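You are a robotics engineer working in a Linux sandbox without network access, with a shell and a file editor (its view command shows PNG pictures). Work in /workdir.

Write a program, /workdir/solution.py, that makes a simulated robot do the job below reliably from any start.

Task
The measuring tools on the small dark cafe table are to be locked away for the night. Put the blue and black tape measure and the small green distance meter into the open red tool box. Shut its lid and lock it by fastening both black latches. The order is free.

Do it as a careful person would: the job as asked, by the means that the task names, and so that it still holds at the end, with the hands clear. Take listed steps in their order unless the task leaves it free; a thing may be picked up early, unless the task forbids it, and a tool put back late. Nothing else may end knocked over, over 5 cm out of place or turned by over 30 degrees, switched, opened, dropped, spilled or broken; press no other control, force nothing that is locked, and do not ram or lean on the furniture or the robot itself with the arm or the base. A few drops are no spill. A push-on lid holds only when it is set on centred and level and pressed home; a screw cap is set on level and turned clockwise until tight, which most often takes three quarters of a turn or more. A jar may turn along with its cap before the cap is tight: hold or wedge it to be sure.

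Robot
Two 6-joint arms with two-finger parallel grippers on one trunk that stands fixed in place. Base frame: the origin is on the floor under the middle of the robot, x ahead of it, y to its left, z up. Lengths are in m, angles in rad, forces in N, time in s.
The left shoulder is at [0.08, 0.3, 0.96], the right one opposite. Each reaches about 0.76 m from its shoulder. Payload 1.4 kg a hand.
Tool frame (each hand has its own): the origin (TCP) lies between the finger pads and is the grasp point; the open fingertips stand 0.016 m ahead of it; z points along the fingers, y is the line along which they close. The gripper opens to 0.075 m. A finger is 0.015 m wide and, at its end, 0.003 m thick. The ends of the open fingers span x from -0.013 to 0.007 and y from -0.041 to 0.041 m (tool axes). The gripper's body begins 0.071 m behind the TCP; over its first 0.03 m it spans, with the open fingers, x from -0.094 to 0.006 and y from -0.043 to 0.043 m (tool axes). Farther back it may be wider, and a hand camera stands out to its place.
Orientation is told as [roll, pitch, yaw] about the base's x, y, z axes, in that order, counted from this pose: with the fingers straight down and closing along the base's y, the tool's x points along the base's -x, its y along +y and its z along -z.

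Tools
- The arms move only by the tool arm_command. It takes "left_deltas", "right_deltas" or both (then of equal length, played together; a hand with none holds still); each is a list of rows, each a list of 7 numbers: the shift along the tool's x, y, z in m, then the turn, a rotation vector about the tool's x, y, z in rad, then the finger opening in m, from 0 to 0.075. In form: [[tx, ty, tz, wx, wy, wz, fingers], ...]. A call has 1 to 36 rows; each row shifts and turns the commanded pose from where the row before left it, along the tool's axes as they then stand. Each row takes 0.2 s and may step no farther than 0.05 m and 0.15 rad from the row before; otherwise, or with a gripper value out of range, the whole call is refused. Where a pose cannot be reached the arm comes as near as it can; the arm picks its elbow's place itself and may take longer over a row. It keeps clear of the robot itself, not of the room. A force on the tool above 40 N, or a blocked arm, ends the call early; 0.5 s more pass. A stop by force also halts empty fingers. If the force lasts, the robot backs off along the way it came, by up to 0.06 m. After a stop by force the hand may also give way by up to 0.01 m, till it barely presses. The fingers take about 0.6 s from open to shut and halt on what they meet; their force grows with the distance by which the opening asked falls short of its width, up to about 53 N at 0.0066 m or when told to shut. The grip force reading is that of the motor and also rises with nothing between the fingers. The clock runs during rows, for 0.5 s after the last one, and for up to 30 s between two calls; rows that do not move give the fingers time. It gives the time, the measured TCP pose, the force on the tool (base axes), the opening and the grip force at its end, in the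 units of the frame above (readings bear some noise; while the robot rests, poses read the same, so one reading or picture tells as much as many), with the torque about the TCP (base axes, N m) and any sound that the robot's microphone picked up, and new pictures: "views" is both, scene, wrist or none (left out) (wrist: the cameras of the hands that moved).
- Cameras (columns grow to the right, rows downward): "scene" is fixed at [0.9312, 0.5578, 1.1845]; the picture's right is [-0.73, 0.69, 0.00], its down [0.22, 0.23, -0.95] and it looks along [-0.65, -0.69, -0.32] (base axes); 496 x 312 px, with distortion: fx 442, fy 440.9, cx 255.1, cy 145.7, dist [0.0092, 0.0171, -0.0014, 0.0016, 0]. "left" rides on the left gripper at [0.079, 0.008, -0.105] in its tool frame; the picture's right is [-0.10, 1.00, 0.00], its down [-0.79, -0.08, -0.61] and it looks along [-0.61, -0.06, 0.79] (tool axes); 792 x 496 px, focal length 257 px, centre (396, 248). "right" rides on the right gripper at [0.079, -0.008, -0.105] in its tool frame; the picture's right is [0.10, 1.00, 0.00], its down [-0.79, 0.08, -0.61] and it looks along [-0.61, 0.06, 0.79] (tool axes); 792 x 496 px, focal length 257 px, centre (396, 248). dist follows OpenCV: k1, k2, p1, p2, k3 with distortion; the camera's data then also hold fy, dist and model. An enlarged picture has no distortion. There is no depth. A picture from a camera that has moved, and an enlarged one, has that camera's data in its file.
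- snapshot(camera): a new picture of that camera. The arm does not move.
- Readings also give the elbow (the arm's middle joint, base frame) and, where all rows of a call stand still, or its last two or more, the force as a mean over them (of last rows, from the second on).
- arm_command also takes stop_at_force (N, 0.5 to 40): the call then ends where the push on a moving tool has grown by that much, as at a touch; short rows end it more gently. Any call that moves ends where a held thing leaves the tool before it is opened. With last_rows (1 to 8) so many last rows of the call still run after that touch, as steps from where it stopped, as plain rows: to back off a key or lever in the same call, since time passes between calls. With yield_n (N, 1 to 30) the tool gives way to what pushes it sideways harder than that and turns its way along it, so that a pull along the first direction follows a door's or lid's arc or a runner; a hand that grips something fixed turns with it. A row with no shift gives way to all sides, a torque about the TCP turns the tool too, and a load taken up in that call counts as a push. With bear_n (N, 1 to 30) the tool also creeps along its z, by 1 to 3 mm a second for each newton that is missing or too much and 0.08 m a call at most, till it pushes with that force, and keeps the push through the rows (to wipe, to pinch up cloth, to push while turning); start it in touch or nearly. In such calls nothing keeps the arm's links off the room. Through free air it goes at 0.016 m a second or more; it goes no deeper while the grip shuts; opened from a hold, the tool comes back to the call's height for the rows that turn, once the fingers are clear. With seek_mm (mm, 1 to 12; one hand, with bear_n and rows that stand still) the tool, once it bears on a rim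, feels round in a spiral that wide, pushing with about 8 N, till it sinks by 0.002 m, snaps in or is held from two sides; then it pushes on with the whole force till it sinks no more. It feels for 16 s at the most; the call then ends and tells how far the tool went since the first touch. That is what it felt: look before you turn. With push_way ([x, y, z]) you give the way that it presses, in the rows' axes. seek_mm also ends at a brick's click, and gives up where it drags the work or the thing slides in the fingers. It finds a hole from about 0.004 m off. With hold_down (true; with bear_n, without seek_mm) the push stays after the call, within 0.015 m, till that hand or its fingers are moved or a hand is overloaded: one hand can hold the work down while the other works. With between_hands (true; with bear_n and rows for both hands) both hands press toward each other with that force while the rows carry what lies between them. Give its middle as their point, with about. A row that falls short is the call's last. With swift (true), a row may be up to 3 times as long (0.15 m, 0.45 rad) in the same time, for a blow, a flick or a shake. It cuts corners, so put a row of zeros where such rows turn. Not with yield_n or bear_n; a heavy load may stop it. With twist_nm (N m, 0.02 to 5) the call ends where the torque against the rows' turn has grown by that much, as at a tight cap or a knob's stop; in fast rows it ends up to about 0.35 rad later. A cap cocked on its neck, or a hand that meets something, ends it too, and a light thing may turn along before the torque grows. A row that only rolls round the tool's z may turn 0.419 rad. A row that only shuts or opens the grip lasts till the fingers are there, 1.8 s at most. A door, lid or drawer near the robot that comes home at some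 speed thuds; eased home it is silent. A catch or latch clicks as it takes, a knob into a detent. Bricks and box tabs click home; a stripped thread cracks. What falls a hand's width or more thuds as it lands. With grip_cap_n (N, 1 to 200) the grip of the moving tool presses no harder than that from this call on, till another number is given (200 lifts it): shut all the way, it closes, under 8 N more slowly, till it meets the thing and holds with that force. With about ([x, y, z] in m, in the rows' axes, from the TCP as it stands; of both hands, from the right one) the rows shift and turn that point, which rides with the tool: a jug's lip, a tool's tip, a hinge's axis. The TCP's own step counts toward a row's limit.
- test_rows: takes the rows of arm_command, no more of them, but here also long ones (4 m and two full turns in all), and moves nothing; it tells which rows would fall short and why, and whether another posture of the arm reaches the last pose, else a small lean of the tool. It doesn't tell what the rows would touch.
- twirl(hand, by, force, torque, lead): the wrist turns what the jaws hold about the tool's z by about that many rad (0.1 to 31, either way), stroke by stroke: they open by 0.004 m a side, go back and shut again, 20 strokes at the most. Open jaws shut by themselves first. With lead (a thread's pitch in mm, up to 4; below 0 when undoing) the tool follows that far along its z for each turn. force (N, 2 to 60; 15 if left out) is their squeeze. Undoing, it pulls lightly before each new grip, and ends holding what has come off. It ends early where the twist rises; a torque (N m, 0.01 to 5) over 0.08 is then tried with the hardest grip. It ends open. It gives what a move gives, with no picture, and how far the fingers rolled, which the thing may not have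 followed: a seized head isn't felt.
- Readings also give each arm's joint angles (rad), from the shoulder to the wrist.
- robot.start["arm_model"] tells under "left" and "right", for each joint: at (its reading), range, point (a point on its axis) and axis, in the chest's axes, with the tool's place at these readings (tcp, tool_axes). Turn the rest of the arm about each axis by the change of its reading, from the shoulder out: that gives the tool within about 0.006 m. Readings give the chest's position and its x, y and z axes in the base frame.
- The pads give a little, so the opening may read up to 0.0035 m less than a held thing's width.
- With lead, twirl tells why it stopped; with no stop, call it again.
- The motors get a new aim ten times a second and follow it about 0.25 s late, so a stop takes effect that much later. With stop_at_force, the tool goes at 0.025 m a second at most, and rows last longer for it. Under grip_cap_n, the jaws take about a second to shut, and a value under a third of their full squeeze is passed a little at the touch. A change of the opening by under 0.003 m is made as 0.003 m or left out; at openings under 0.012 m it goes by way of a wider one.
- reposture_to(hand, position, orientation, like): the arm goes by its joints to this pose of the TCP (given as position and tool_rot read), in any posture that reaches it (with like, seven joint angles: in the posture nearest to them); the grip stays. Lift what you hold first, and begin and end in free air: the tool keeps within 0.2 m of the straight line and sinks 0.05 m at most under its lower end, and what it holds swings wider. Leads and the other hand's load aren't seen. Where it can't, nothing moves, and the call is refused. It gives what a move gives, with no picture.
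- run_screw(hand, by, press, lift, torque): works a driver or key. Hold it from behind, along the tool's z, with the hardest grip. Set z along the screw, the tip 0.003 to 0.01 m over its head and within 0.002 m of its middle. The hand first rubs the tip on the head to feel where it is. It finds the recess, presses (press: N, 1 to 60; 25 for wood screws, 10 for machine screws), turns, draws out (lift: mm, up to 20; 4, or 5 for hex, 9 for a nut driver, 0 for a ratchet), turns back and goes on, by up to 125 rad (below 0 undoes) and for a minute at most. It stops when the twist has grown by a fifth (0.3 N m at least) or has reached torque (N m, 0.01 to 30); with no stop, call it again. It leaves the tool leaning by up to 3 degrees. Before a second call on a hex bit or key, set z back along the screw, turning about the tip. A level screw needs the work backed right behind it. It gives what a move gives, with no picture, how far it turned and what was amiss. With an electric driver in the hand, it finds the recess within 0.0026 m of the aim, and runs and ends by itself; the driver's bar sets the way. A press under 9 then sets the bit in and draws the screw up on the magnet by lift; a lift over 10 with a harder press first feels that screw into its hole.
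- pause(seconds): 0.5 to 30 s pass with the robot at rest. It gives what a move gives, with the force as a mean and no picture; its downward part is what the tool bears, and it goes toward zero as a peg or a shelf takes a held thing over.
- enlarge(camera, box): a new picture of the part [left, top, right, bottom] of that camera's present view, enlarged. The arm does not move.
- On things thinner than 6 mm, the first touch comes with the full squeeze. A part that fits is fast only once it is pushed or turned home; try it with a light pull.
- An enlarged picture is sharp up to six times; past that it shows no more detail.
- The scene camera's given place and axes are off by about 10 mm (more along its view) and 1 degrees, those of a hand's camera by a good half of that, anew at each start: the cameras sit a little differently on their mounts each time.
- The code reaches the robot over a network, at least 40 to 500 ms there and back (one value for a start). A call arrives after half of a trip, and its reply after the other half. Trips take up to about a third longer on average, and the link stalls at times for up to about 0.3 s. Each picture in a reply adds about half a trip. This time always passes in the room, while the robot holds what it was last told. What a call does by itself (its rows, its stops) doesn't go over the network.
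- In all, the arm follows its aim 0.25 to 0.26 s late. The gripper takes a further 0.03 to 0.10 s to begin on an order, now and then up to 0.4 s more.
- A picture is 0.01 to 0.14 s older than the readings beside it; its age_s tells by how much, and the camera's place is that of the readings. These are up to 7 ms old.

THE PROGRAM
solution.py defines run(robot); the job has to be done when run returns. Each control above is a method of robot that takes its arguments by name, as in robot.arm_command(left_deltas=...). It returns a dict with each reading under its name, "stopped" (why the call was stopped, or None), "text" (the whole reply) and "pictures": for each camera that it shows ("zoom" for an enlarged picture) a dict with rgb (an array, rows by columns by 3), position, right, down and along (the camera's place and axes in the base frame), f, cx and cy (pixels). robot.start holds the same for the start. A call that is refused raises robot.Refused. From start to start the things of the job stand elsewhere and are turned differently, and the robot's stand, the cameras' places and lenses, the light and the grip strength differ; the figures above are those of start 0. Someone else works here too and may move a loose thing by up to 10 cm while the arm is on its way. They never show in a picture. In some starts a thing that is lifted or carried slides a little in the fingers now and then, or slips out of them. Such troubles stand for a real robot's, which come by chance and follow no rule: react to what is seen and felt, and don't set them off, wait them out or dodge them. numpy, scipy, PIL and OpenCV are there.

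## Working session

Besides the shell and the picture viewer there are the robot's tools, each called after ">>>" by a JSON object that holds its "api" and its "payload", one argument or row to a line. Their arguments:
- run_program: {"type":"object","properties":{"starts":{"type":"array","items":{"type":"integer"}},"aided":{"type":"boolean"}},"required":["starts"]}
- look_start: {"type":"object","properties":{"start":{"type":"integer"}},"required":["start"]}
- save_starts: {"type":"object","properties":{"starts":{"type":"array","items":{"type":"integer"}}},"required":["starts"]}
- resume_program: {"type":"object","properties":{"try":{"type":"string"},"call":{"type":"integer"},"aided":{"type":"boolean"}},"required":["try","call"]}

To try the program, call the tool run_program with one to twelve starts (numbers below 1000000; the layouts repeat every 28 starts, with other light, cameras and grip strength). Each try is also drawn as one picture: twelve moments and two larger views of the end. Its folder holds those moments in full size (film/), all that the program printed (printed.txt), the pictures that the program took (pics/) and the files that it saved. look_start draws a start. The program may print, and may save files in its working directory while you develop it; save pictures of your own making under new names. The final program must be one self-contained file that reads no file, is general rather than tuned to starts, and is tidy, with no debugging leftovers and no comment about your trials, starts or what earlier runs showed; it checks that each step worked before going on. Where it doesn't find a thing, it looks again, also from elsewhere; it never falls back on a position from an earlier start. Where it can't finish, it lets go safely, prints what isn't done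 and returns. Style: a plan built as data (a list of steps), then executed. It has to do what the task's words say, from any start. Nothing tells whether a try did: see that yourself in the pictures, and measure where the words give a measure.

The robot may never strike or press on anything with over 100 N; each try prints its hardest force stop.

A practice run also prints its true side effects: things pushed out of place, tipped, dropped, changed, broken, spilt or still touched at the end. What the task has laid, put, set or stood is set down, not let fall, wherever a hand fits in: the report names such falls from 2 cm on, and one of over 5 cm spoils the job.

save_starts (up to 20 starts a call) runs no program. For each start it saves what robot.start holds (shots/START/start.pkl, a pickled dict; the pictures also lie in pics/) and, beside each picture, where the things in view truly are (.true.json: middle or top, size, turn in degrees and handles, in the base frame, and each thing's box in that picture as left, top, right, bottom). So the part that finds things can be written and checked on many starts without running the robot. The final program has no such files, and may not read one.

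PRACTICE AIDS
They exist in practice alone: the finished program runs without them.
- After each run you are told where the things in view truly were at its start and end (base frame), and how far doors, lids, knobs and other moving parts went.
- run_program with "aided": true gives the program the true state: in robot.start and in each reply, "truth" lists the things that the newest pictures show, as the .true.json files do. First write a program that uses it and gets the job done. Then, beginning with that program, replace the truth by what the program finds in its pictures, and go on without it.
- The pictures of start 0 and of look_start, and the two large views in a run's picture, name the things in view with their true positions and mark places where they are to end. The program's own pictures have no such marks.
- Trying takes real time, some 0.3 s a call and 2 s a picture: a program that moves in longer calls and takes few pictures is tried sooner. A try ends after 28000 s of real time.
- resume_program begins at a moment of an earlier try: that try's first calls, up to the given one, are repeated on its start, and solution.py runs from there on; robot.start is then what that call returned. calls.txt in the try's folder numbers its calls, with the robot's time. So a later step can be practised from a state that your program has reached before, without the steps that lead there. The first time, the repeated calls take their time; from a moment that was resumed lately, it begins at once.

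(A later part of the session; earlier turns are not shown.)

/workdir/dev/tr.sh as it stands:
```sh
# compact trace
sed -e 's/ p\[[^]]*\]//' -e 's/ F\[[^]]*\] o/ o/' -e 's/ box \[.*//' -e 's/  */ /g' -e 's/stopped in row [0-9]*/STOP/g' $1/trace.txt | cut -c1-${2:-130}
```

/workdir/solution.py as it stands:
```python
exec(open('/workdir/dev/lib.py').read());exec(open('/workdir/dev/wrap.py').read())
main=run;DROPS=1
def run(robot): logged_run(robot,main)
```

>>> {"api": "run_program", "payload": {
  "starts": [33,35,37,39,41,43],
  "aided": true
}}

```text
start 33: the program ran to its end; ended at 380 s after 154 calls; force stops 0; side effects: table tape was dropped, not set down; tape measure was let fall 28 cm into its place; picture: runs/019_start33/film.png
truly, at the start (base frame, m): tape measure middle [0.455, 0.045, 0.768], turned 155.0 degrees; laser distance meter middle [0.299, 0.001, 0.749], turned -135.0 degrees; red tool box lid middle [0.65, -0.198, 1.009], turned to 78.0 degrees (shut 0.0, open 100.0); red tool box first latch middle [0.512, 0.042, 0.863], turned to 80.0 degrees (shut 0.0, open 80.0); red tool box second latch middle [0.411, -0.06, 0.863], turned to 80.0 degrees (shut 0.0, open 80.0); red tool box middle [0.566, -0.113, 0.81], turned -135.0 degrees; work glove middle [0.65, 0.265, 0.764]; measure key middle [0.289, 0.011, 0.768], slid to -0.0 (shut 0.0, open 0.004); work glove middle [0.728, 0.344, 0.764]; chipboard offcut middle [0.767, 0.244, 0.743], turned 137.0 degrees; open screw box middle [0.751, 0.128, 0.809], turned 135.0 degrees
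truly, at the end (base frame, m): tape measure middle [0.597, -0.14, 0.757], turned 159.0 degrees; laser distance meter middle [0.643, -0.076, 0.766], turned 49.0 degrees; red tool box lid middle [0.566, -0.113, 0.911], turned to -0.0 degrees (shut 0.0, open 100.0); red tool box first latch middle [0.526, 0.028, 0.885], turned to 0.0 degrees (shut 0.0, open 80.0); red tool box second latch middle [0.424, -0.074, 0.885], turned to 0.0 degrees (shut 0.0, open 80.0)
truly, parts that move: red tool box lid turns from 0 (shut) to 100 (open) degrees: 78 at the start, -0 to 78 on the way, -0 at the end; red tool box first latch turns from 0 (shut) to 80 (open) degrees: 80 at the start, -0 to 80 on the way, 0 at the end; red tool box second latch turns from 0 (shut) to 80 (open) degrees: 80 at the start, -0 to 80 on the way, 0 at the end; measure key slides from 0 (shut) to 4 (open) mm: -0 at the start, -0 to 1.1 on the way, 0.4 at the end
put the distance meter into the box: the right arm stopped: the distance meter slipped out
put the distance meter into the box: the distance meter is no longer where it was
put the distance meter into the box: the fingers missed the distance meter
put the tape measure into the box: the right arm stopped: the tape measure slipped out
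Both tools are in the box, its lid is shut and both latches are fastened.

start 35: the program ran to its end; ended at 305 s after 126 calls; force stops 0; side effects: table tape was dropped, not set down; tape measure was let fall 18 cm into its place; picture: runs/019_start35/film.png
truly, at the start (base frame, m): tape measure middle [0.321, 0.082, 0.768], turned -143.0 degrees; laser distance meter middle [0.348, 0.195, 0.749], turned -47.0 degrees; red tool box lid middle [0.615, -0.092, 1.009], turned to 78.0 degrees (shut 0.0, open 100.0); red tool box first latch middle [0.477, 0.148, 0.863], turned to 80.0 degrees (shut 0.0, open 80.0); red tool box second latch middle [0.375, 0.046, 0.863], turned to 80.0 degrees (shut 0.0, open 80.0); measure key middle [0.337, 0.185, 0.768], slid to -0.0 (shut 0.0, open 0.004); work glove middle [0.614, 0.371, 0.764]; red tool box middle [0.53, -0.007, 0.81], turned -135.0 degrees; open screw box middle [0.715, 0.235, 0.809], turned 135.0 degrees; work glove middle [0.692, 0.45, 0.764]; chipboard offcut middle [0.732, 0.35, 0.743], turned 137.0 degrees; black flask middle [0.507, -0.639, 1.015], turned 135.0 degrees; crumpled cloth middle [0.723, -0.524, 0.902], turned 165.0 degrees; open screw box middle [0.82, 0.313, 0.804], turned -130.0 degrees
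truly, at the end (base frame, m): tape measure middle [0.636, 0.01, 0.775], turned -68.0 degrees; red tool box lid middle [0.53, -0.007, 0.911], turned to -0.0 degrees (shut 0.0, open 100.0); red tool box first latch middle [0.491, 0.135, 0.885], turned to 0.0 degrees (shut 0.0, open 80.0); red tool box second latch middle [0.389, 0.033, 0.885], turned to 0.0 degrees (shut 0.0, open 80.0); black flask middle [0.507, -0.639, 1.015], turned 135.0 degrees; work glove middle [0.614, 0.371, 0.764]
truly, parts that move: red tool box lid turns from 0 (shut) to 100 (open) degrees: 78 at the start, -0 to 78 on the way, -0 at the end; red tool box first latch turns from 0 (shut) to 80 (open) degrees: 80 at the start, -0 to 80 on the way, 0 at the end; red tool box second latch turns from 0 (shut) to 80 (open) degrees: 80 at the start, 0 to 80 on the way, 0 at the end; measure key slides from 0 (shut) to 4 (open) mm: -0 at the start, -0 to -0 on the way, -0 at the end
put the tape measure into the box: the left arm stopped: the tape measure slipped out
put the distance meter into the box: the left arm stopped: the distance meter slipped out
Both tools are in the box, its lid is shut and both latches are fastened.

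start 37: the program ran to its end; ended at 871 s after 397 calls; force stops 0; side effects: range meter on the floor; picture: runs/019_start37/film.png
truly, at the start (base frame, m): tape measure middle [0.319, 0.08, 0.768], turned 8.0 degrees; laser distance meter middle [0.381, 0.207, 0.749], turned 52.0 degrees; red tool box lid middle [0.65, -0.127, 1.009], turned to 78.0 degrees (shut 0.0, open 100.0); red tool box first latch middle [0.512, 0.113, 0.863], turned to 80.0 degrees (shut 0.0, open 80.0); red tool box second latch middle [0.411, 0.011, 0.863], turned to 80.0 degrees (shut 0.0, open 80.0); measure key middle [0.393, 0.198, 0.768], slid to -0.0 (shut 0.0, open 0.004); work glove middle [0.65, 0.335, 0.764]; red tool box middle [0.566, -0.042, 0.81], turned -135.0 degrees; work glove middle [0.728, 0.415, 0.764]; open screw box middle [0.751, 0.199, 0.809], turned 135.0 degrees; chipboard offcut middle [0.767, 0.315, 0.743], turned 137.0 degrees; black flask middle [0.542, -0.674, 1.015], turned 135.0 degrees; crumpled cloth middle [0.759, -0.559, 0.902], turned 165.0 degrees
truly, at the end (base frame, m): tape measure middle [0.587, -0.04, 0.757], turned 47.0 degrees; red tool box top [0.566, -0.043, 0.741], turned -135.0 degrees; red tool box lid middle [0.65, -0.127, 1.009], turned to 78.0 degrees (shut 0.0, open 100.0); red tool box first latch middle [0.512, 0.113, 0.863], turned to 79.9 degrees (shut 0.0, open 80.0); red tool box second latch middle [0.411, 0.011, 0.863], turned to 80.0 degrees (shut 0.0, open 80.0); black flask middle [0.542, -0.674, 1.015], turned 135.0 degrees
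truly, parts that move: red tool box lid turns from 0 (shut) to 100 (open) degrees: 78 at the start, 78 to 78 on the way, 78 at the end; red tool box first latch turns from 0 (shut) to 80 (open) degrees: 80 at the start, 79.9 to 80 on the way, 79.9 at the end; red tool box second latch turns from 0 (shut) to 80 (open) degrees: 80 at the start, 80 to 80 on the way, 80 at the end; measure key slides from 0 (shut) to 4 (open) mm: -0 at the start, -0 to -0 on the way, -0 at the end
put the tape measure into the box: the left arm stopped: the tape measure slipped out
put the tape measure into the box: the fingers missed the tape measure
put the tape measure into the box: the tape measure is no longer where it was
put the tape measure into the box: the fingers missed the tape measure
put the distance meter into the box: the right arm stopped: the distance meter slipped out
put the distance meter into the box: the distance meter is not to be seen
put the distance meter into the box: the distance meter is not to be seen
put the distance meter into the box: the distance meter is not to be seen
put the distance meter into the box: the distance meter is not to be seen
put the distance meter into the box: the distance meter is not to be seen
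put the distance meter into the box: the distance meter is not to be seen
put the distance meter into the box: the distance meter is not to be seen
put the distance meter into the box: the distance meter is not to be seen
Not done: put the distance meter into the box; shut the lid; fasten the first latch; fasten the second latch; draw the hands back

start 39: the program ran to its end; ended at 334 s after 147 calls; force stops 0; side effects: table tape was dropped, not set down; tape measure was let fall 20 cm into its place; picture: runs/019_start39/film.png
truly, at the start (base frame, m): tape measure middle [0.349, 0.063, 0.768], turned 114.0 degrees; laser distance meter middle [0.422, 0.158, 0.749], turned -62.0 degrees; red tool box lid middle [0.615, -0.162, 1.009], turned to 78.0 degrees (shut 0.0, open 100.0); red tool box first latch middle [0.477, 0.077, 0.863], turned to 80.0 degrees (shut 0.0, open 80.0); red tool box second latch middle [0.375, -0.024, 0.863], turned to 80.0 degrees (shut 0.0, open 80.0); measure key middle [0.409, 0.151, 0.768], slid to -0.0 (shut 0.0, open 0.004); work glove middle [0.614, 0.3, 0.764]; red tool box middle [0.53, -0.078, 0.81], turned -135.0 degrees; work glove middle [0.692, 0.379, 0.764]; open screw box middle [0.715, 0.164, 0.809], turned 135.0 degrees; chipboard offcut middle [0.732, 0.279, 0.743], turned 137.0 degrees; masking tape roll middle [0.806, -0.396, 0.888], turned 135.0 degrees; masking tape roll middle [0.806, -0.396, 0.924], turned 135.0 degrees; open screw box middle [0.82, 0.242, 0.804], turned -130.0 degrees; black flask middle [0.507, -0.709, 1.015], turned 135.0 degrees; crumpled cloth middle [0.723, -0.595, 0.902], turned 165.0 degrees
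truly, at the end (base frame, m): tape measure middle [0.611, -0.115, 0.774], turned 27.0 degrees; red tool box lid middle [0.531, -0.078, 0.911], turned to -0.0 degrees (shut 0.0, open 100.0); red tool box first latch middle [0.491, 0.064, 0.885], turned to 0.0 degrees (shut 0.0, open 80.0); red tool box second latch middle [0.389, -0.038, 0.885], turned to 0.0 degrees (shut 0.0, open 80.0); black flask middle [0.507, -0.709, 1.015], turned 135.0 degrees
truly, parts that move: red tool box lid turns from 0 (shut) to 100 (open) degrees: 78 at the start, -0 to 78 on the way, -0 at the end; red tool box first latch turns from 0 (shut) to 80 (open) degrees: 80 at the start, 0 to 80 on the way, 0 at the end; red tool box second latch turns from 0 (shut) to 80 (open) degrees: 80 at the start, 0 to 80 on the way, 0 at the end; measure key slides from 0 (shut) to 4 (open) mm: -0 at the start, -0 to -0 on the way, -0 at the end
put the distance meter into the box: the fingers missed the distance meter
put the distance meter into the box: no hand fits round the distance meter
put the distance meter into the box: the left arm stopped: the distance meter slipped out
put the tape measure into the box: the right arm stopped: the tape measure slipped out
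Both tools are in the box, its lid is shut and both latches are fastened.

start 41: the program ran to its end; ended at 273 s after 122 calls; force stops 0; side effects: range meter was dropped, not set down; laser distance meter was let fall 27 cm into its place; picture: runs/019_start41/film.png
truly, at the start (base frame, m): tape measure middle [0.391, 0.036, 0.768], turned -4.0 degrees; laser distance meter middle [0.353, 0.128, 0.749], turned -52.0 degrees; red tool box lid middle [0.615, -0.162, 1.009], turned to 78.0 degrees (shut 0.0, open 100.0); red tool box first latch middle [0.477, 0.077, 0.863], turned to 80.0 degrees (shut 0.0, open 80.0); red tool box second latch middle [0.375, -0.024, 0.863], turned to 80.0 degrees (shut 0.0, open 80.0); measure key middle [0.341, 0.119, 0.768], slid to -0.0 (shut 0.0, open 0.004); work glove middle [0.614, 0.3, 0.764]; red tool box middle [0.53, -0.078, 0.81], turned -135.0 degrees; work glove middle [0.692, 0.379, 0.764]; open screw box middle [0.715, 0.164, 0.809], turned 135.0 degrees; chipboard offcut middle [0.732, 0.279, 0.743], turned 137.0 degrees; masking tape roll middle [0.806, -0.396, 0.888], turned 135.0 degrees; open screw box middle [0.82, 0.242, 0.804], turned -130.0 degrees; black flask middle [0.507, -0.709, 1.015], turned 135.0 degrees; crumpled cloth middle [0.723, -0.595, 0.902], turned 165.0 degrees
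truly, at the end (base frame, m): tape measure middle [0.534, -0.033, 0.774], turned 42.0 degrees; laser distance meter middle [0.593, -0.104, 0.766], turned -126.0 degrees; red tool box lid middle [0.53, -0.077, 0.911], turned to -0.0 degrees (shut 0.0, open 100.0); red tool box first latch middle [0.491, 0.064, 0.885], turned to 0.0 degrees (shut 0.0, open 80.0); red tool box second latch middle [0.389, -0.038, 0.885], turned to 0.1 degrees (shut 0.0, open 80.0); black flask middle [0.507, -0.709, 1.015], turned 135.0 degrees
truly, parts that move: red tool box lid turns from 0 (shut) to 100 (open) degrees: 78 at the start, -0 to 78 on the way, -0 at the end; red tool box first latch turns from 0 (shut) to 80 (open) degrees: 80 at the start, -0 to 80 on the way, 0 at the end; red tool box second latch turns from 0 (shut) to 80 (open) degrees: 80 at the start, 0.1 to 80 on the way, 0.1 at the end; measure key slides from 0 (shut) to 4 (open) mm: -0 at the start, -0 to -0 on the way, -0 at the end
put the distance meter into the box: the left arm stopped: the distance meter slipped out
put the tape measure into the box: the left arm stopped: the tape measure slipped out
Both tools are in the box, its lid is shut and both latches are fastened.

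start 43: the program ran to its end; ended at 298 s after 142 calls; force stops 0; side effects: none; picture: runs/019_start43/film.png
truly, at the start (base frame, m): tape measure middle [0.253, 0.11, 0.768], turned 16.0 degrees; laser distance meter middle [0.402, 0.12, 0.749], turned -110.0 degrees; red tool box lid middle [0.615, -0.162, 1.009], turned to 78.0 degrees (shut 0.0, open 100.0); red tool box first latch middle [0.477, 0.077, 0.863], turned to 80.0 degrees (shut 0.0, open 80.0); red tool box second latch middle [0.375, -0.024, 0.863], turned to 80.0 degrees (shut 0.0, open 80.0); measure key middle [0.388, 0.125, 0.768], slid to -0.0 (shut 0.0, open 0.004); work glove middle [0.614, 0.3, 0.764]; red tool box middle [0.53, -0.078, 0.81], turned -135.0 degrees; work glove middle [0.692, 0.379, 0.764]; open screw box middle [0.715, 0.164, 0.809], turned 135.0 degrees; chipboard offcut middle [0.732, 0.279, 0.743], turned 137.0 degrees; masking tape roll middle [0.806, -0.396, 0.888], turned 135.0 degrees; open screw box middle [0.82, 0.242, 0.804], turned -130.0 degrees; black flask middle [0.507, -0.709, 1.015], turned 135.0 degrees; crumpled cloth middle [0.723, -0.595, 0.902], turned 165.0 degrees
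truly, at the end (base frame, m): tape measure middle [0.517, -0.039, 0.774], turned -137.0 degrees; red tool box lid middle [0.53, -0.077, 0.911], turned to -0.0 degrees (shut 0.0, open 100.0); red tool box first latch middle [0.49, 0.064, 0.885], turned to 0.0 degrees (shut 0.0, open 80.0); red tool box second latch middle [0.389, -0.038, 0.885], turned to 0.1 degrees (shut 0.0, open 80.0); black flask middle [0.507, -0.709, 1.015], turned 135.0 degrees
truly, parts that move: red tool box lid turns from 0 (shut) to 100 (open) degrees: 78 at the start, -0 to 78 on the way, -0 at the end; red tool box first latch turns from 0 (shut) to 80 (open) degrees: 80 at the start, 0 to 80 on the way, 0 at the end; red tool box second latch turns from 0 (shut) to 80 (open) degrees: 80 at the start, 0.1 to 80 on the way, 0.1 at the end; measure key slides from 0 (shut) to 4 (open) mm: -0 at the start, -0 to -0 on the way, -0 at the end
put the distance meter into the box: the left arm stopped: the distance meter slipped out
put the tape measure into the box: the left arm stopped: the tape measure slipped out
Both tools are in the box, its lid is shut and both latches are fastened.
```

```bash
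cd /workdir && python3 dev/sm.py 019 24 | cut -c1-170 | grep -v 'slipped out'
```

```text
019_start33 calls 152 cpu 53 lllrrrlllrrrrrr tr0.40r tr0.40r sh0.93 tr0.78l> tr1.03l> tr0.99l> tr0.80l> st0.09 tr0.38r tr0.38r sh0.86 tr0.49r pa0.28 | latch -0.9/0.1 -1.2
     #21 PRINT DROP 19 36
     #21 MOVED laser distance meter [264. 112. -48.] -22
     #24 discover d right True [ 0.96 3773.41] at [ 194. -163. 14.] up2 err [ 2. 10. -7.] -3
     #27 confirm d left True [ 0.94 4563.39] at [ 179. -150. 14.] up2 err [ 4. -10. -7.] 3
     #27 PRINT put the distance meter into the box: the distance meter is no longer where it was
     #30 confirm d left True [ 0.93 4621.09] at [ 178. -151. 14.] up2 err [ 5. -10. -7.] 1
     #30 confirm d left True [ 0.93 4613.59] at [ 178. -151. 14.] up2 err [ 5. -10. -7.] 1
     #35 PRINT put the distance meter into the box: the fingers missed the distance meter
     #37 discover d left True [ 0.53 59.53] at [ 179. -151. 14.] up2 err [ 4. -10. -7.] 0
     #39 confirm d left True [ 0.94 3955.02] at [ 179. -156. 14.] up2 err [ 8. -6. -7.] -4
     #41 confirm d left True [ 0.97 5910.61] at [ 187. -157. 14.] up2 err [ 3. -0. -7.] -2
     #43 confirm d left True [ 0.98 1000.52] at [ 187. -156. 14.] up2 err [ 2. -1. -7.] -1
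     #45 confirm d left True [ 0.93 4479.88] at [ 177. -152. 14.] up2 err [ 6. -10. -7.] -0
     #45 confirm d left True [ 0.93 4488.92] at [ 178. -151. 14.] up2 err [ 5. -10. -7.] -0
     #47 confirm d left True [ 0.92 4162.82] at [ 173. -152. 14.] up2 err [ 9. -13. -7.] -1
     #47 confirm d left True [ 0.93 4170.13] at [ 173. -152. 14.] up2 err [ 9. -13. -7.] -2
     #58 confirm d left True [ 0.95 5407.48] at [290. 68. 14.] up2 err [ 1. -4. -7.] -1
     #62 confirm d right True [ 0.94 5012.89] at [297. 58. 14.] up2 err [ 2. 8. -7.] -5
     #64 confirm d right True [ 0.98 636.5 ] at [293. 65. 14.] up2 err [ 1. 0. -7.] -0
     #66 confirm d right True [ 0.96 3872.65] at [296. 63. 14.] up2 err [ 0. 4. -7.] -2
     #68 confirm d right True [ 0.95 6024.72] at [293. 69. 14.] up2 err [-2. -2. -7.] 0
     #68 confirm d right True [ 0.95 6022.63] at [293. 69. 14.] up2 err [-2. -3. -7.] 1
     #70 confirm d right True [ 0.94 6000.28] at [293. 67. 14.] up2 err [-0. -1. -7.] -0
019_start35 calls 124 cpu 36 lllllllllrrr tr0.24l sh0.77 tr0.33l pa0.26 tr0.33l tr0.33l pa0.25 | latch -2.9/0.1 -3.6/0.0 2.2/0.0 15.1/12.5 1.9/0.1 2.0/0.1 | maxe 11.0
     #19 PRINT DROP 31 34
     #19 MOVED tape measure [ 337. -87. -114.] 76
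     #30 discover t left True [ 0.79 4205.55] at [-69. -89. 39.] up2 err [ 6. -3. -1.] 10
     #34 confirm t left True [ 0.95 3234.2 ] at [-76. -86. 39.] up2 err [ 9. -10. -1.] 6
     #40 PRINT DROP 7 32
     #40 MOVED laser distance meter [ 66. 60. -35.] -38
     #44 discover d left True [ 0.9 3978.35] at [ 267. -104. 14.] up2 err [1. 1. 0.] 0
019_start37 calls 395 cpu 98 lllrrrllllllrrrrrr tr0.31l sh1.17 tr0.43r tr0.47l tr0.46l tr0.53l tr0.50l tr0.39r tr0.38l sh2.23 tr1.61l> st0.09 tr1.53r tr1.45r pa1.44 | lat
     #18 PRINT DROP 4 17
     #18 MOVED tape measure [-45. 85. -50.] 16
     #21 discover t left True [ 0.73 492.42] at [352. 60. 17.] up1 err [-0. 0. 1.] -89
     #33 confirm t left True [ 0.94 1078.12] at [353. 62. 17.] up1 err [-2. -1. 1.] 90
     #35 confirm t left True [ 0.88 1151.52] at [353. 59. 17.] up1 err [-0. 3. 1.] -90
     #37 confirm t left True [ 0.87 1125.06] at [353. 59. 17.] up1 err [-0. 2. 1.] -89
     #39 confirm t left True [ 0.86 1314.45] at [354. 60. 17.] up1 err [-2. 2. 1.] -86
     #39 confirm t left True [ 0.86 1314.25] at [354. 60. 17.] up1 err [-2. 2. 1.] -86
     #46 PRINT put the tape measure into the box: the fingers missed the tape measure
     #49 discover t left True [ 0.92 1684.05] at [354. 60. 17.] up1 err [-3. 2. 1.] -3
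     #57 MOVED tape measure [ 35. -56. 0.] 0
     #59 discover t left True [ 0.92 999.74] at [286. 77. 17.] up1 err [-4. 3. 1.] -80
     #59 PRINT put the tape measure into the box: the tape measure is no longer where it was
     #59 MOVED tape measure [ 8. -13. 0.] 1
     #64 discover t right True [ 0.85 269.2 ] at [268. 80. 17.] up1 err [-2. 1. 1.] -88
     #66 confirm t right True [ 0.81 1059.46] at [269. 80. 17.] up1 err [-3. 1. 1.] -86
     #66 confirm t right True [ 0.82 1071.49] at [269. 80. 17.] up1 err [-3. 2. 1.] -86
     #73 PRINT put the tape measure into the box: the fingers missed the tape measure
     #75 discover t right True [ 0.92 1571.26] at [271. 80. 17.] up1 err [-3. 3. 1.] -2
     #124 PRINT DROP 11 23
     #124 MOVED laser distance meter [-672. 763. -757.] -8
     #125 t258 r n3 F[-0.8 -2.3 -1.7] o0.0 heard: thud <put/set_down>
019_start39 calls 145 cpu 41 lllllllllrrrrrRr tr0.35l tr2.07l> tr2.13l> tr2.13l> st0.11 tr0.35l tr0.35l sh1.39 tr0.88r tr0.83r pa0.64 | latch 20.0/17.3 -1.8/0.1 1.8/0.1 2
     #11 MOVED laser distance meter [ 29. -48. 0.] -4
     #15 MOVED laser distance meter [ 6. -13. 0.] 4
     #16 MOVED laser distance meter [-7. 6. 0.] -5
     #17 PRINT put the distance meter into the box: the fingers missed the distance meter
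     #20 discover d scene True [ 0.88 3019.54] at [185. -73. 14.] up2 err [1. 1. 0.] -0
     #29 PRINT put the distance meter into the box: no hand fits round the distance meter
     #37 PRINT DROP 4 8
     #37 MOVED laser distance meter [ 0. 42. -31.] -12
     #40 discover d left True [ 0.94 3170.72] at [ 265. -118. 14.] up2 err [-1. 1. 0.] -0
     #84 PRINT DROP 13 15
     #84 MOVED tape measure [ 272. -186. -88.] -86
     #88 discover t right True [ 0.8 4647.34] at [-81. -27. 39.] up2 err [-4. -1. 0.] 1
019_start41 calls 120 cpu 44 lllllllllrrr tr0.36l sh1.51 tr0.84l> tr0.82l> st0.08 tr0.24l tr0.23l pa0.23 | latch -2.0/0.1 -2.9/0.0 2.2/0.0 16.8/14.2 3.1/0.1 2.1/0.1 | max
     #15 PRINT DROP 15 24
     #15 MOVED laser distance meter [ 242. -234. -19.] -6
     #18 discover d left True [ 0.97 4092.75] at [-64. -28. 31.] up1 err [3. 1. 0.] -4
     #34 PRINT DROP 21 24
     #34 MOVED tape measure [-11. 79. -44.] -90
     #38 discover t scene True [ 0.52 340.67] at [297. -26. 33.] up2 err [2. 1. 0.] 0
     #62 MOVED laser distance meter [0. 0. 0.] 23
     #63 MOVED laser distance meter [0. 0. 0.] 10
     #79 MOVED laser distance meter [0. 0. 0.] -28
     #80 MOVED laser distance meter [0. 0. 0.] -71
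     #87 MOVED laser distance meter [0. 0. 0.] 68
     #117 MOVED laser distance meter [0. 0. 0.] -73
019_start43 calls 140 cpu 44 lllllllllrrr tr0.69l> st0.09 tr0.53l tr0.55l sh1.30 tr0.52l pa0.48 tr0.57l tr0.56l pa0.49 | latch 11.0/12.4 -1.6/0.1 1.6/0.1 16.3/12.5 2.9/0.
     #15 PRINT DROP 5 8
     #15 MOVED laser distance meter [ -8. 45. -36.] -42
     #18 discover d left True [0.25 4.76] at [289. -70. 14.] up2 err [-2. 2. 0.] -1
     #53 PRINT DROP 1 26
     #53 MOVED tape measure [ 29. -7. -38.] -17
     #56 discover t left True [0. 0.] at [303. 42. 33.] up2 err [-0. 0. 0.] 1
```

```bash
cd /workdir && cat > dev/t2.sh <<'E'
# t2.sh RUN FROM TO
sed -e 's/  */ /g' -e 's/ box \[.*//' runs/$1/trace.txt | awk -v a=$2 -v b=$3 '/^#/{k=substr($1,2)+0} k>=a&&k<b' | cut -c1-${4:-125}
E
sh dev/t2.sh 019_start39 7 37; sh dev/t2.sh 019_start37 39 47;  sh dev/t2.sh 019_start37 66 74; sh dev/t2.sh 019_start37 122 126
```

```text
#7 look left True [165. 1. 5.66]
 confirm d left True [ 0.91 894.13] at [244. -90. 14.] up2 err [-1. 1. 0.] -1
 confirm t left True [ 0.85 928.32] at [228. 27. 34.] up2 err [1. 1. 1.] 1
 plan_transfer 0.35 distance meter left 0.12 pitch 0.30 None
#8 t22 r n3 p[ 39.21 -30.28 90.53] F[3.3 0.6 0.1] o0.075 <pack/take> e[-1 0 -1] 0
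#9 t25 r n9 p[ 22.99 -40.47 98.26] F[ 1.4 1.4 -1.6] o0.075 <pack/take>
#10 t30 l n20 p[39.33 15.97 82.43] F[-4.6 1.5 1.3] o0.075 <take/hover>
#11 look left True [47. 1. 1.07]
 confirm d left True [ 0.91 3963.2 ] at [244. -90. 14.] up2 err [-1. 0. 0.] -0
 confirm d left True [ 0.91 3957.55] at [244. -90. 14.] up2 err [-1. 0. 0.] -0
 confirm t left True [ 0.83 600.18] at [228. 27. 34.] up2 err [0. 1. 1.] 1
MOVED laser distance meter [ 29. -48. 0.] -4
#12 t32 l n5 p[39.93 14.84 79.2 ] F[-5.4 1.3 1. ] o0.075 <pack/take> e[-2 -1 -1] 0
#13 t34 l n5 p[40.52 15.03 78.34] F[-5.4 1.1 8.1] o0.075 <pack/take> e[-4 -1 19] 3
#14 t36 l n4 p[40.54 15.01 78.25] F[-2.6 3.4 14.2] o0.0747 <pack/take> e[-4 -1 18] 2
#15 t37 l n1 p[41.98 12.85 78.51] F[ 2.4 -1.7 14.3] o0.0 <pack/take>
MOVED laser distance meter [ 6. -13. 0.] 4
#16 t39 l n1 p[40.88 14.08 78.21] F[ 2.4 1.6 14. ] o0.0744 <pack/take>
MOVED laser distance meter [-7. 6. 0.] -5
#17 t41 l n8 p[38.44 17.03 81.46] F[ 1.4 -0.8 -1.2] o0.0747 <pack/take> e[ -2 8 -29] 3
PRINT put the distance meter into the box: the fingers missed the distance meter
#18 look scene True [213. 0.85 0.34]
#19 look left True [47. 0.96 1.87]
 discover d left False [ 0.78 2177.23] None
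#20 look scene True [213. 0.85 0.1 ]
 discover d scene True [ 0.88 3019.54] at [185. -73. 14.] up2 err [1. 1. 0.] -0
 plan_transfer 2.07 distance meter left 1.54 pitch -0.15 right
#21 t46 l n2 p[38.47 17.01 82.27] F[ 0.4 -0.5 -2.4] o0.0747 <survey/look_from> e[-1 0 -2] 0
#22 t48 l n7 p[36.79 33.18 89.75] F[ 1.6 1.7 -1.3] o0.0747 <survey/look_from>
#23 look left True [143. 0.97 1.33]
 confirm d left True [ 0.94 4139.6 ] at [189. -73. 14.] up2 err [-3. 3. 0.] 1
 confirm t left True [ 0.73 538.21] at [230. 27. 34.] up2 err [-1. 2. 1.] -1
#24 t52 l n8 p[42.42 20.67 95.33] F[ 2.9 2.3 -0.3] o0.0747 <survey/look_from>
#25 look left True [105. 1. 1.22]
 confirm d left True [ 0.92 4251.08] at [187. -71. 14.] up2 err [-2. 1. 0.] -0
 confirm t left True [ 0.79 685.47] at [228. 28. 34.] up2 err [0. 0. 1.] 1
#26 t58 l n23 p[47.19 19.19 94.73] F[ 1.4 0.5 -1.2] o0.0747 <survey/look_from>
#27 look left True [150. 0.98 2.38]
 confirm d left True [ 0.95 3958.29] at [187. -71. 14.] up2 err [-2. 0. 0.] -0
 confirm t left True [ 0.88 1226.94] at [227. 28. 34.] up2 err [ 1. -0. 1.] 1
 plan_transfer 2.13 distance meter left 1.60 pitch -0.15 right
#28 t62 l n5 p[44.26 17.16 92.75] F[4.5 0. 0.2] o0.0747 <inspect/look_from>
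#29 look left True [161. 0.97 1.57]
 confirm d left True [ 0.95 4122.52] at [187. -70. 14.] up2 err [-2. -0. 0.] 0
PRINT put the distance meter into the box: no hand fits round the distance meter
#30 look scene True [213. 0.85 0.08]
 plan_transfer 2.13 distance meter left 1.59 pitch 0.00 right
#31 t71 l n21 p[43.2 16.5 83. ] F[-1.3 -0.1 2.1] o0.0747 <take/hover>
#32 look left True [80. 1. 1.69]
 confirm d left True [ 0.93 4116.82] at [187. -71. 14.] up2 err [-2. 1. 0.] 1
 confirm d left True [ 0.93 4113.18] at [187. -71. 14.] up2 err [-2. 1. 0.] 1
 confirm t left True [ 0.7 192.66] at [227. 29. 34.] up2 err [ 0. -1. 1.] 0
#33 t74 l n5 p[43.98 15.34 80.02] F[-6.1 0.8 3.7] o0.0747 <pack/take> e[-1 -1 1] 0
#34 t76 l n11 p[46.69 11.56 76.87] F[-4.3 1.9 1.2] o0.0747 <pack/take> e[1 2 1] 0
#35 t78 l n2 p[46.64 11.52 76.86] F[-3.7 1.9 1.2] o0.0744 <pack/take> e[2 1 2] 0
#36 t80 l n1 p[46.65 11.43 76.95] F[-1.7 0.9 1.6] o0.0522 <pack/take>
 plan_staging 0.11 [0.28 0.82 1.6 0.78 1.55 0.32]
#39 look left True [28. 0.82 0.24]
 confirm t left True [ 0.86 1314.45] at [354. 60. 17.] up1 err [-2. 2. 1.] -86
 confirm d left True [ 0.92 3604.98] at [306. -47. 14.] up2 err [ 2. 1. -0.] 0
 confirm t left True [ 0.86 1314.25] at [354. 60. 17.] up1 err [-2. 2. 1.] -86
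#40 t87 l n6 p[26.84 17.81 79.37] F[-0.6 -0.6 1.2] o0.0748 <pack/take> e[ 1 -2 3] 1
#41 t89 l n5 p[26.67 18.29 76.2 ] F[-1.5 2.3 0.4] o0.0748 <pack/take> e[-2 2 -1] 1
#42 t90 l n2 p[27.02 17.96 76.18] F[ 0.2 0.7 -0.6] o0.0748 <pack/take> e[ 1 -1 0] 0
#43 t91 l n1 p[27.03 17.94 76.17] F[ 1.2 0.2 -0.6] o0.0712 <pack/take>
#44 t92 l n1 p[27.03 17.94 76.17] F[ 0.3 0.2 -0.5] o0.075 <pack/take>
#45 t94 l n7 p[25.68 17.69 79.97] F[ 2.6 -1.7 -1.5] o0.075 <pack/take> e[-2 0 -1] 1
#46 t96 l n4 p[25.33 17.43 83.18] F[ 0.8 0.9 -2.2] o0.075 <pack/take> e[2 0 2] 0
PRINT put the tape measure into the box: the fingers missed the tape measure
#66 look right False 0
 confirm t right True [ 0.81 1059.46] at [269. 80. 17.] up1 err [-3. 1. 1.] -86
 confirm d right True [ 0.92 2987.52] at [306. -47. 14.] up2 err [ 2. 0. -0.] 1
 confirm t right True [ 0.82 1071.49] at [269. 80. 17.] up1 err [-3. 2. 1.] -86
#67 t139 r n7 p[29.07 13.06 80.42] F[ 1.5 1. -1. ] o0.075 <pack/take> e[-2 -1 -2] 1
#68 t142 r n9 p[30.83 11.52 76.98] F[0.7 0.6 1.4] o0.075 <pack/take> e[1 1 3] 0
#69 t143 r n2 p[30.69 11.36 76.64] F[-2. -3.3 1. ] o0.075 <pack/take> e[ 0 -1 -1] 0
#70 t144 r n1 p[30.71 11.36 76.63] F[-2.3 -5.4 1.7] o0.0716 <pack/take>
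#71 t145 r n1 p[30.75 11.34 76.6 ] F[-2. -2.6 1.2] o0.075 <pack/take>
#72 t148 r n11 p[29.46 14. 81.57] F[-2.8 -2.7 1.1] o0.075 <pack/take> e[ 2 -1 1] 1
#73 t150 r n5 p[27.87 16.31 85.39] F[ 6.6 6. -2.1] o0.075 <pack/take> e[-2 2 -1] 0
PRINT put the tape measure into the box: the fingers missed the tape measure
#122 t249 r n3 p[34.42 15.44 76.81] F[-3.2 -8.8 1.7] o0.075 <pack/take> e[0 0 0] 0
#123 t251 r n1 p[34.41 15.47 76.86] F[0.1 0.5 0. ] o0.0496 <pack/take>
 plan_packing 1.44 [ 0.6 1.32 0.58 1.34 1.79 -1.72]
#124 t252 r n4 p[34.07 14.8 80.22] F[ 2.9 5.5 -3.4] o0.0496 <put/set_down> e[-2 -5 -6] 1
PRINT DROP 11 23
MOVED laser distance meter [-672. 763. -757.] -8
#125 t258 r n3 p[ 51.29 2.25 111.66] F[-0.8 -2.3 -1.7] o0.0 heard: thud <put/set_down>
PRINT put the distance meter into the box: the right arm stopped: the distance meter slipped out
```

```bash
cd /workdir && wc -l src/* && cat solution.py && cat src/f_job.py src/g_run.py
```

```text
      0 src/__pycache__
    316 src/a_geom.py
    145 src/b_solid.py
    582 src/c_sight.py
    397 src/d_plan.py
    183 src/e_arms.py
    396 src/f_job.py
     51 src/g_run.py
   2070 totalwc: src/__pycache__: Is a directory
```

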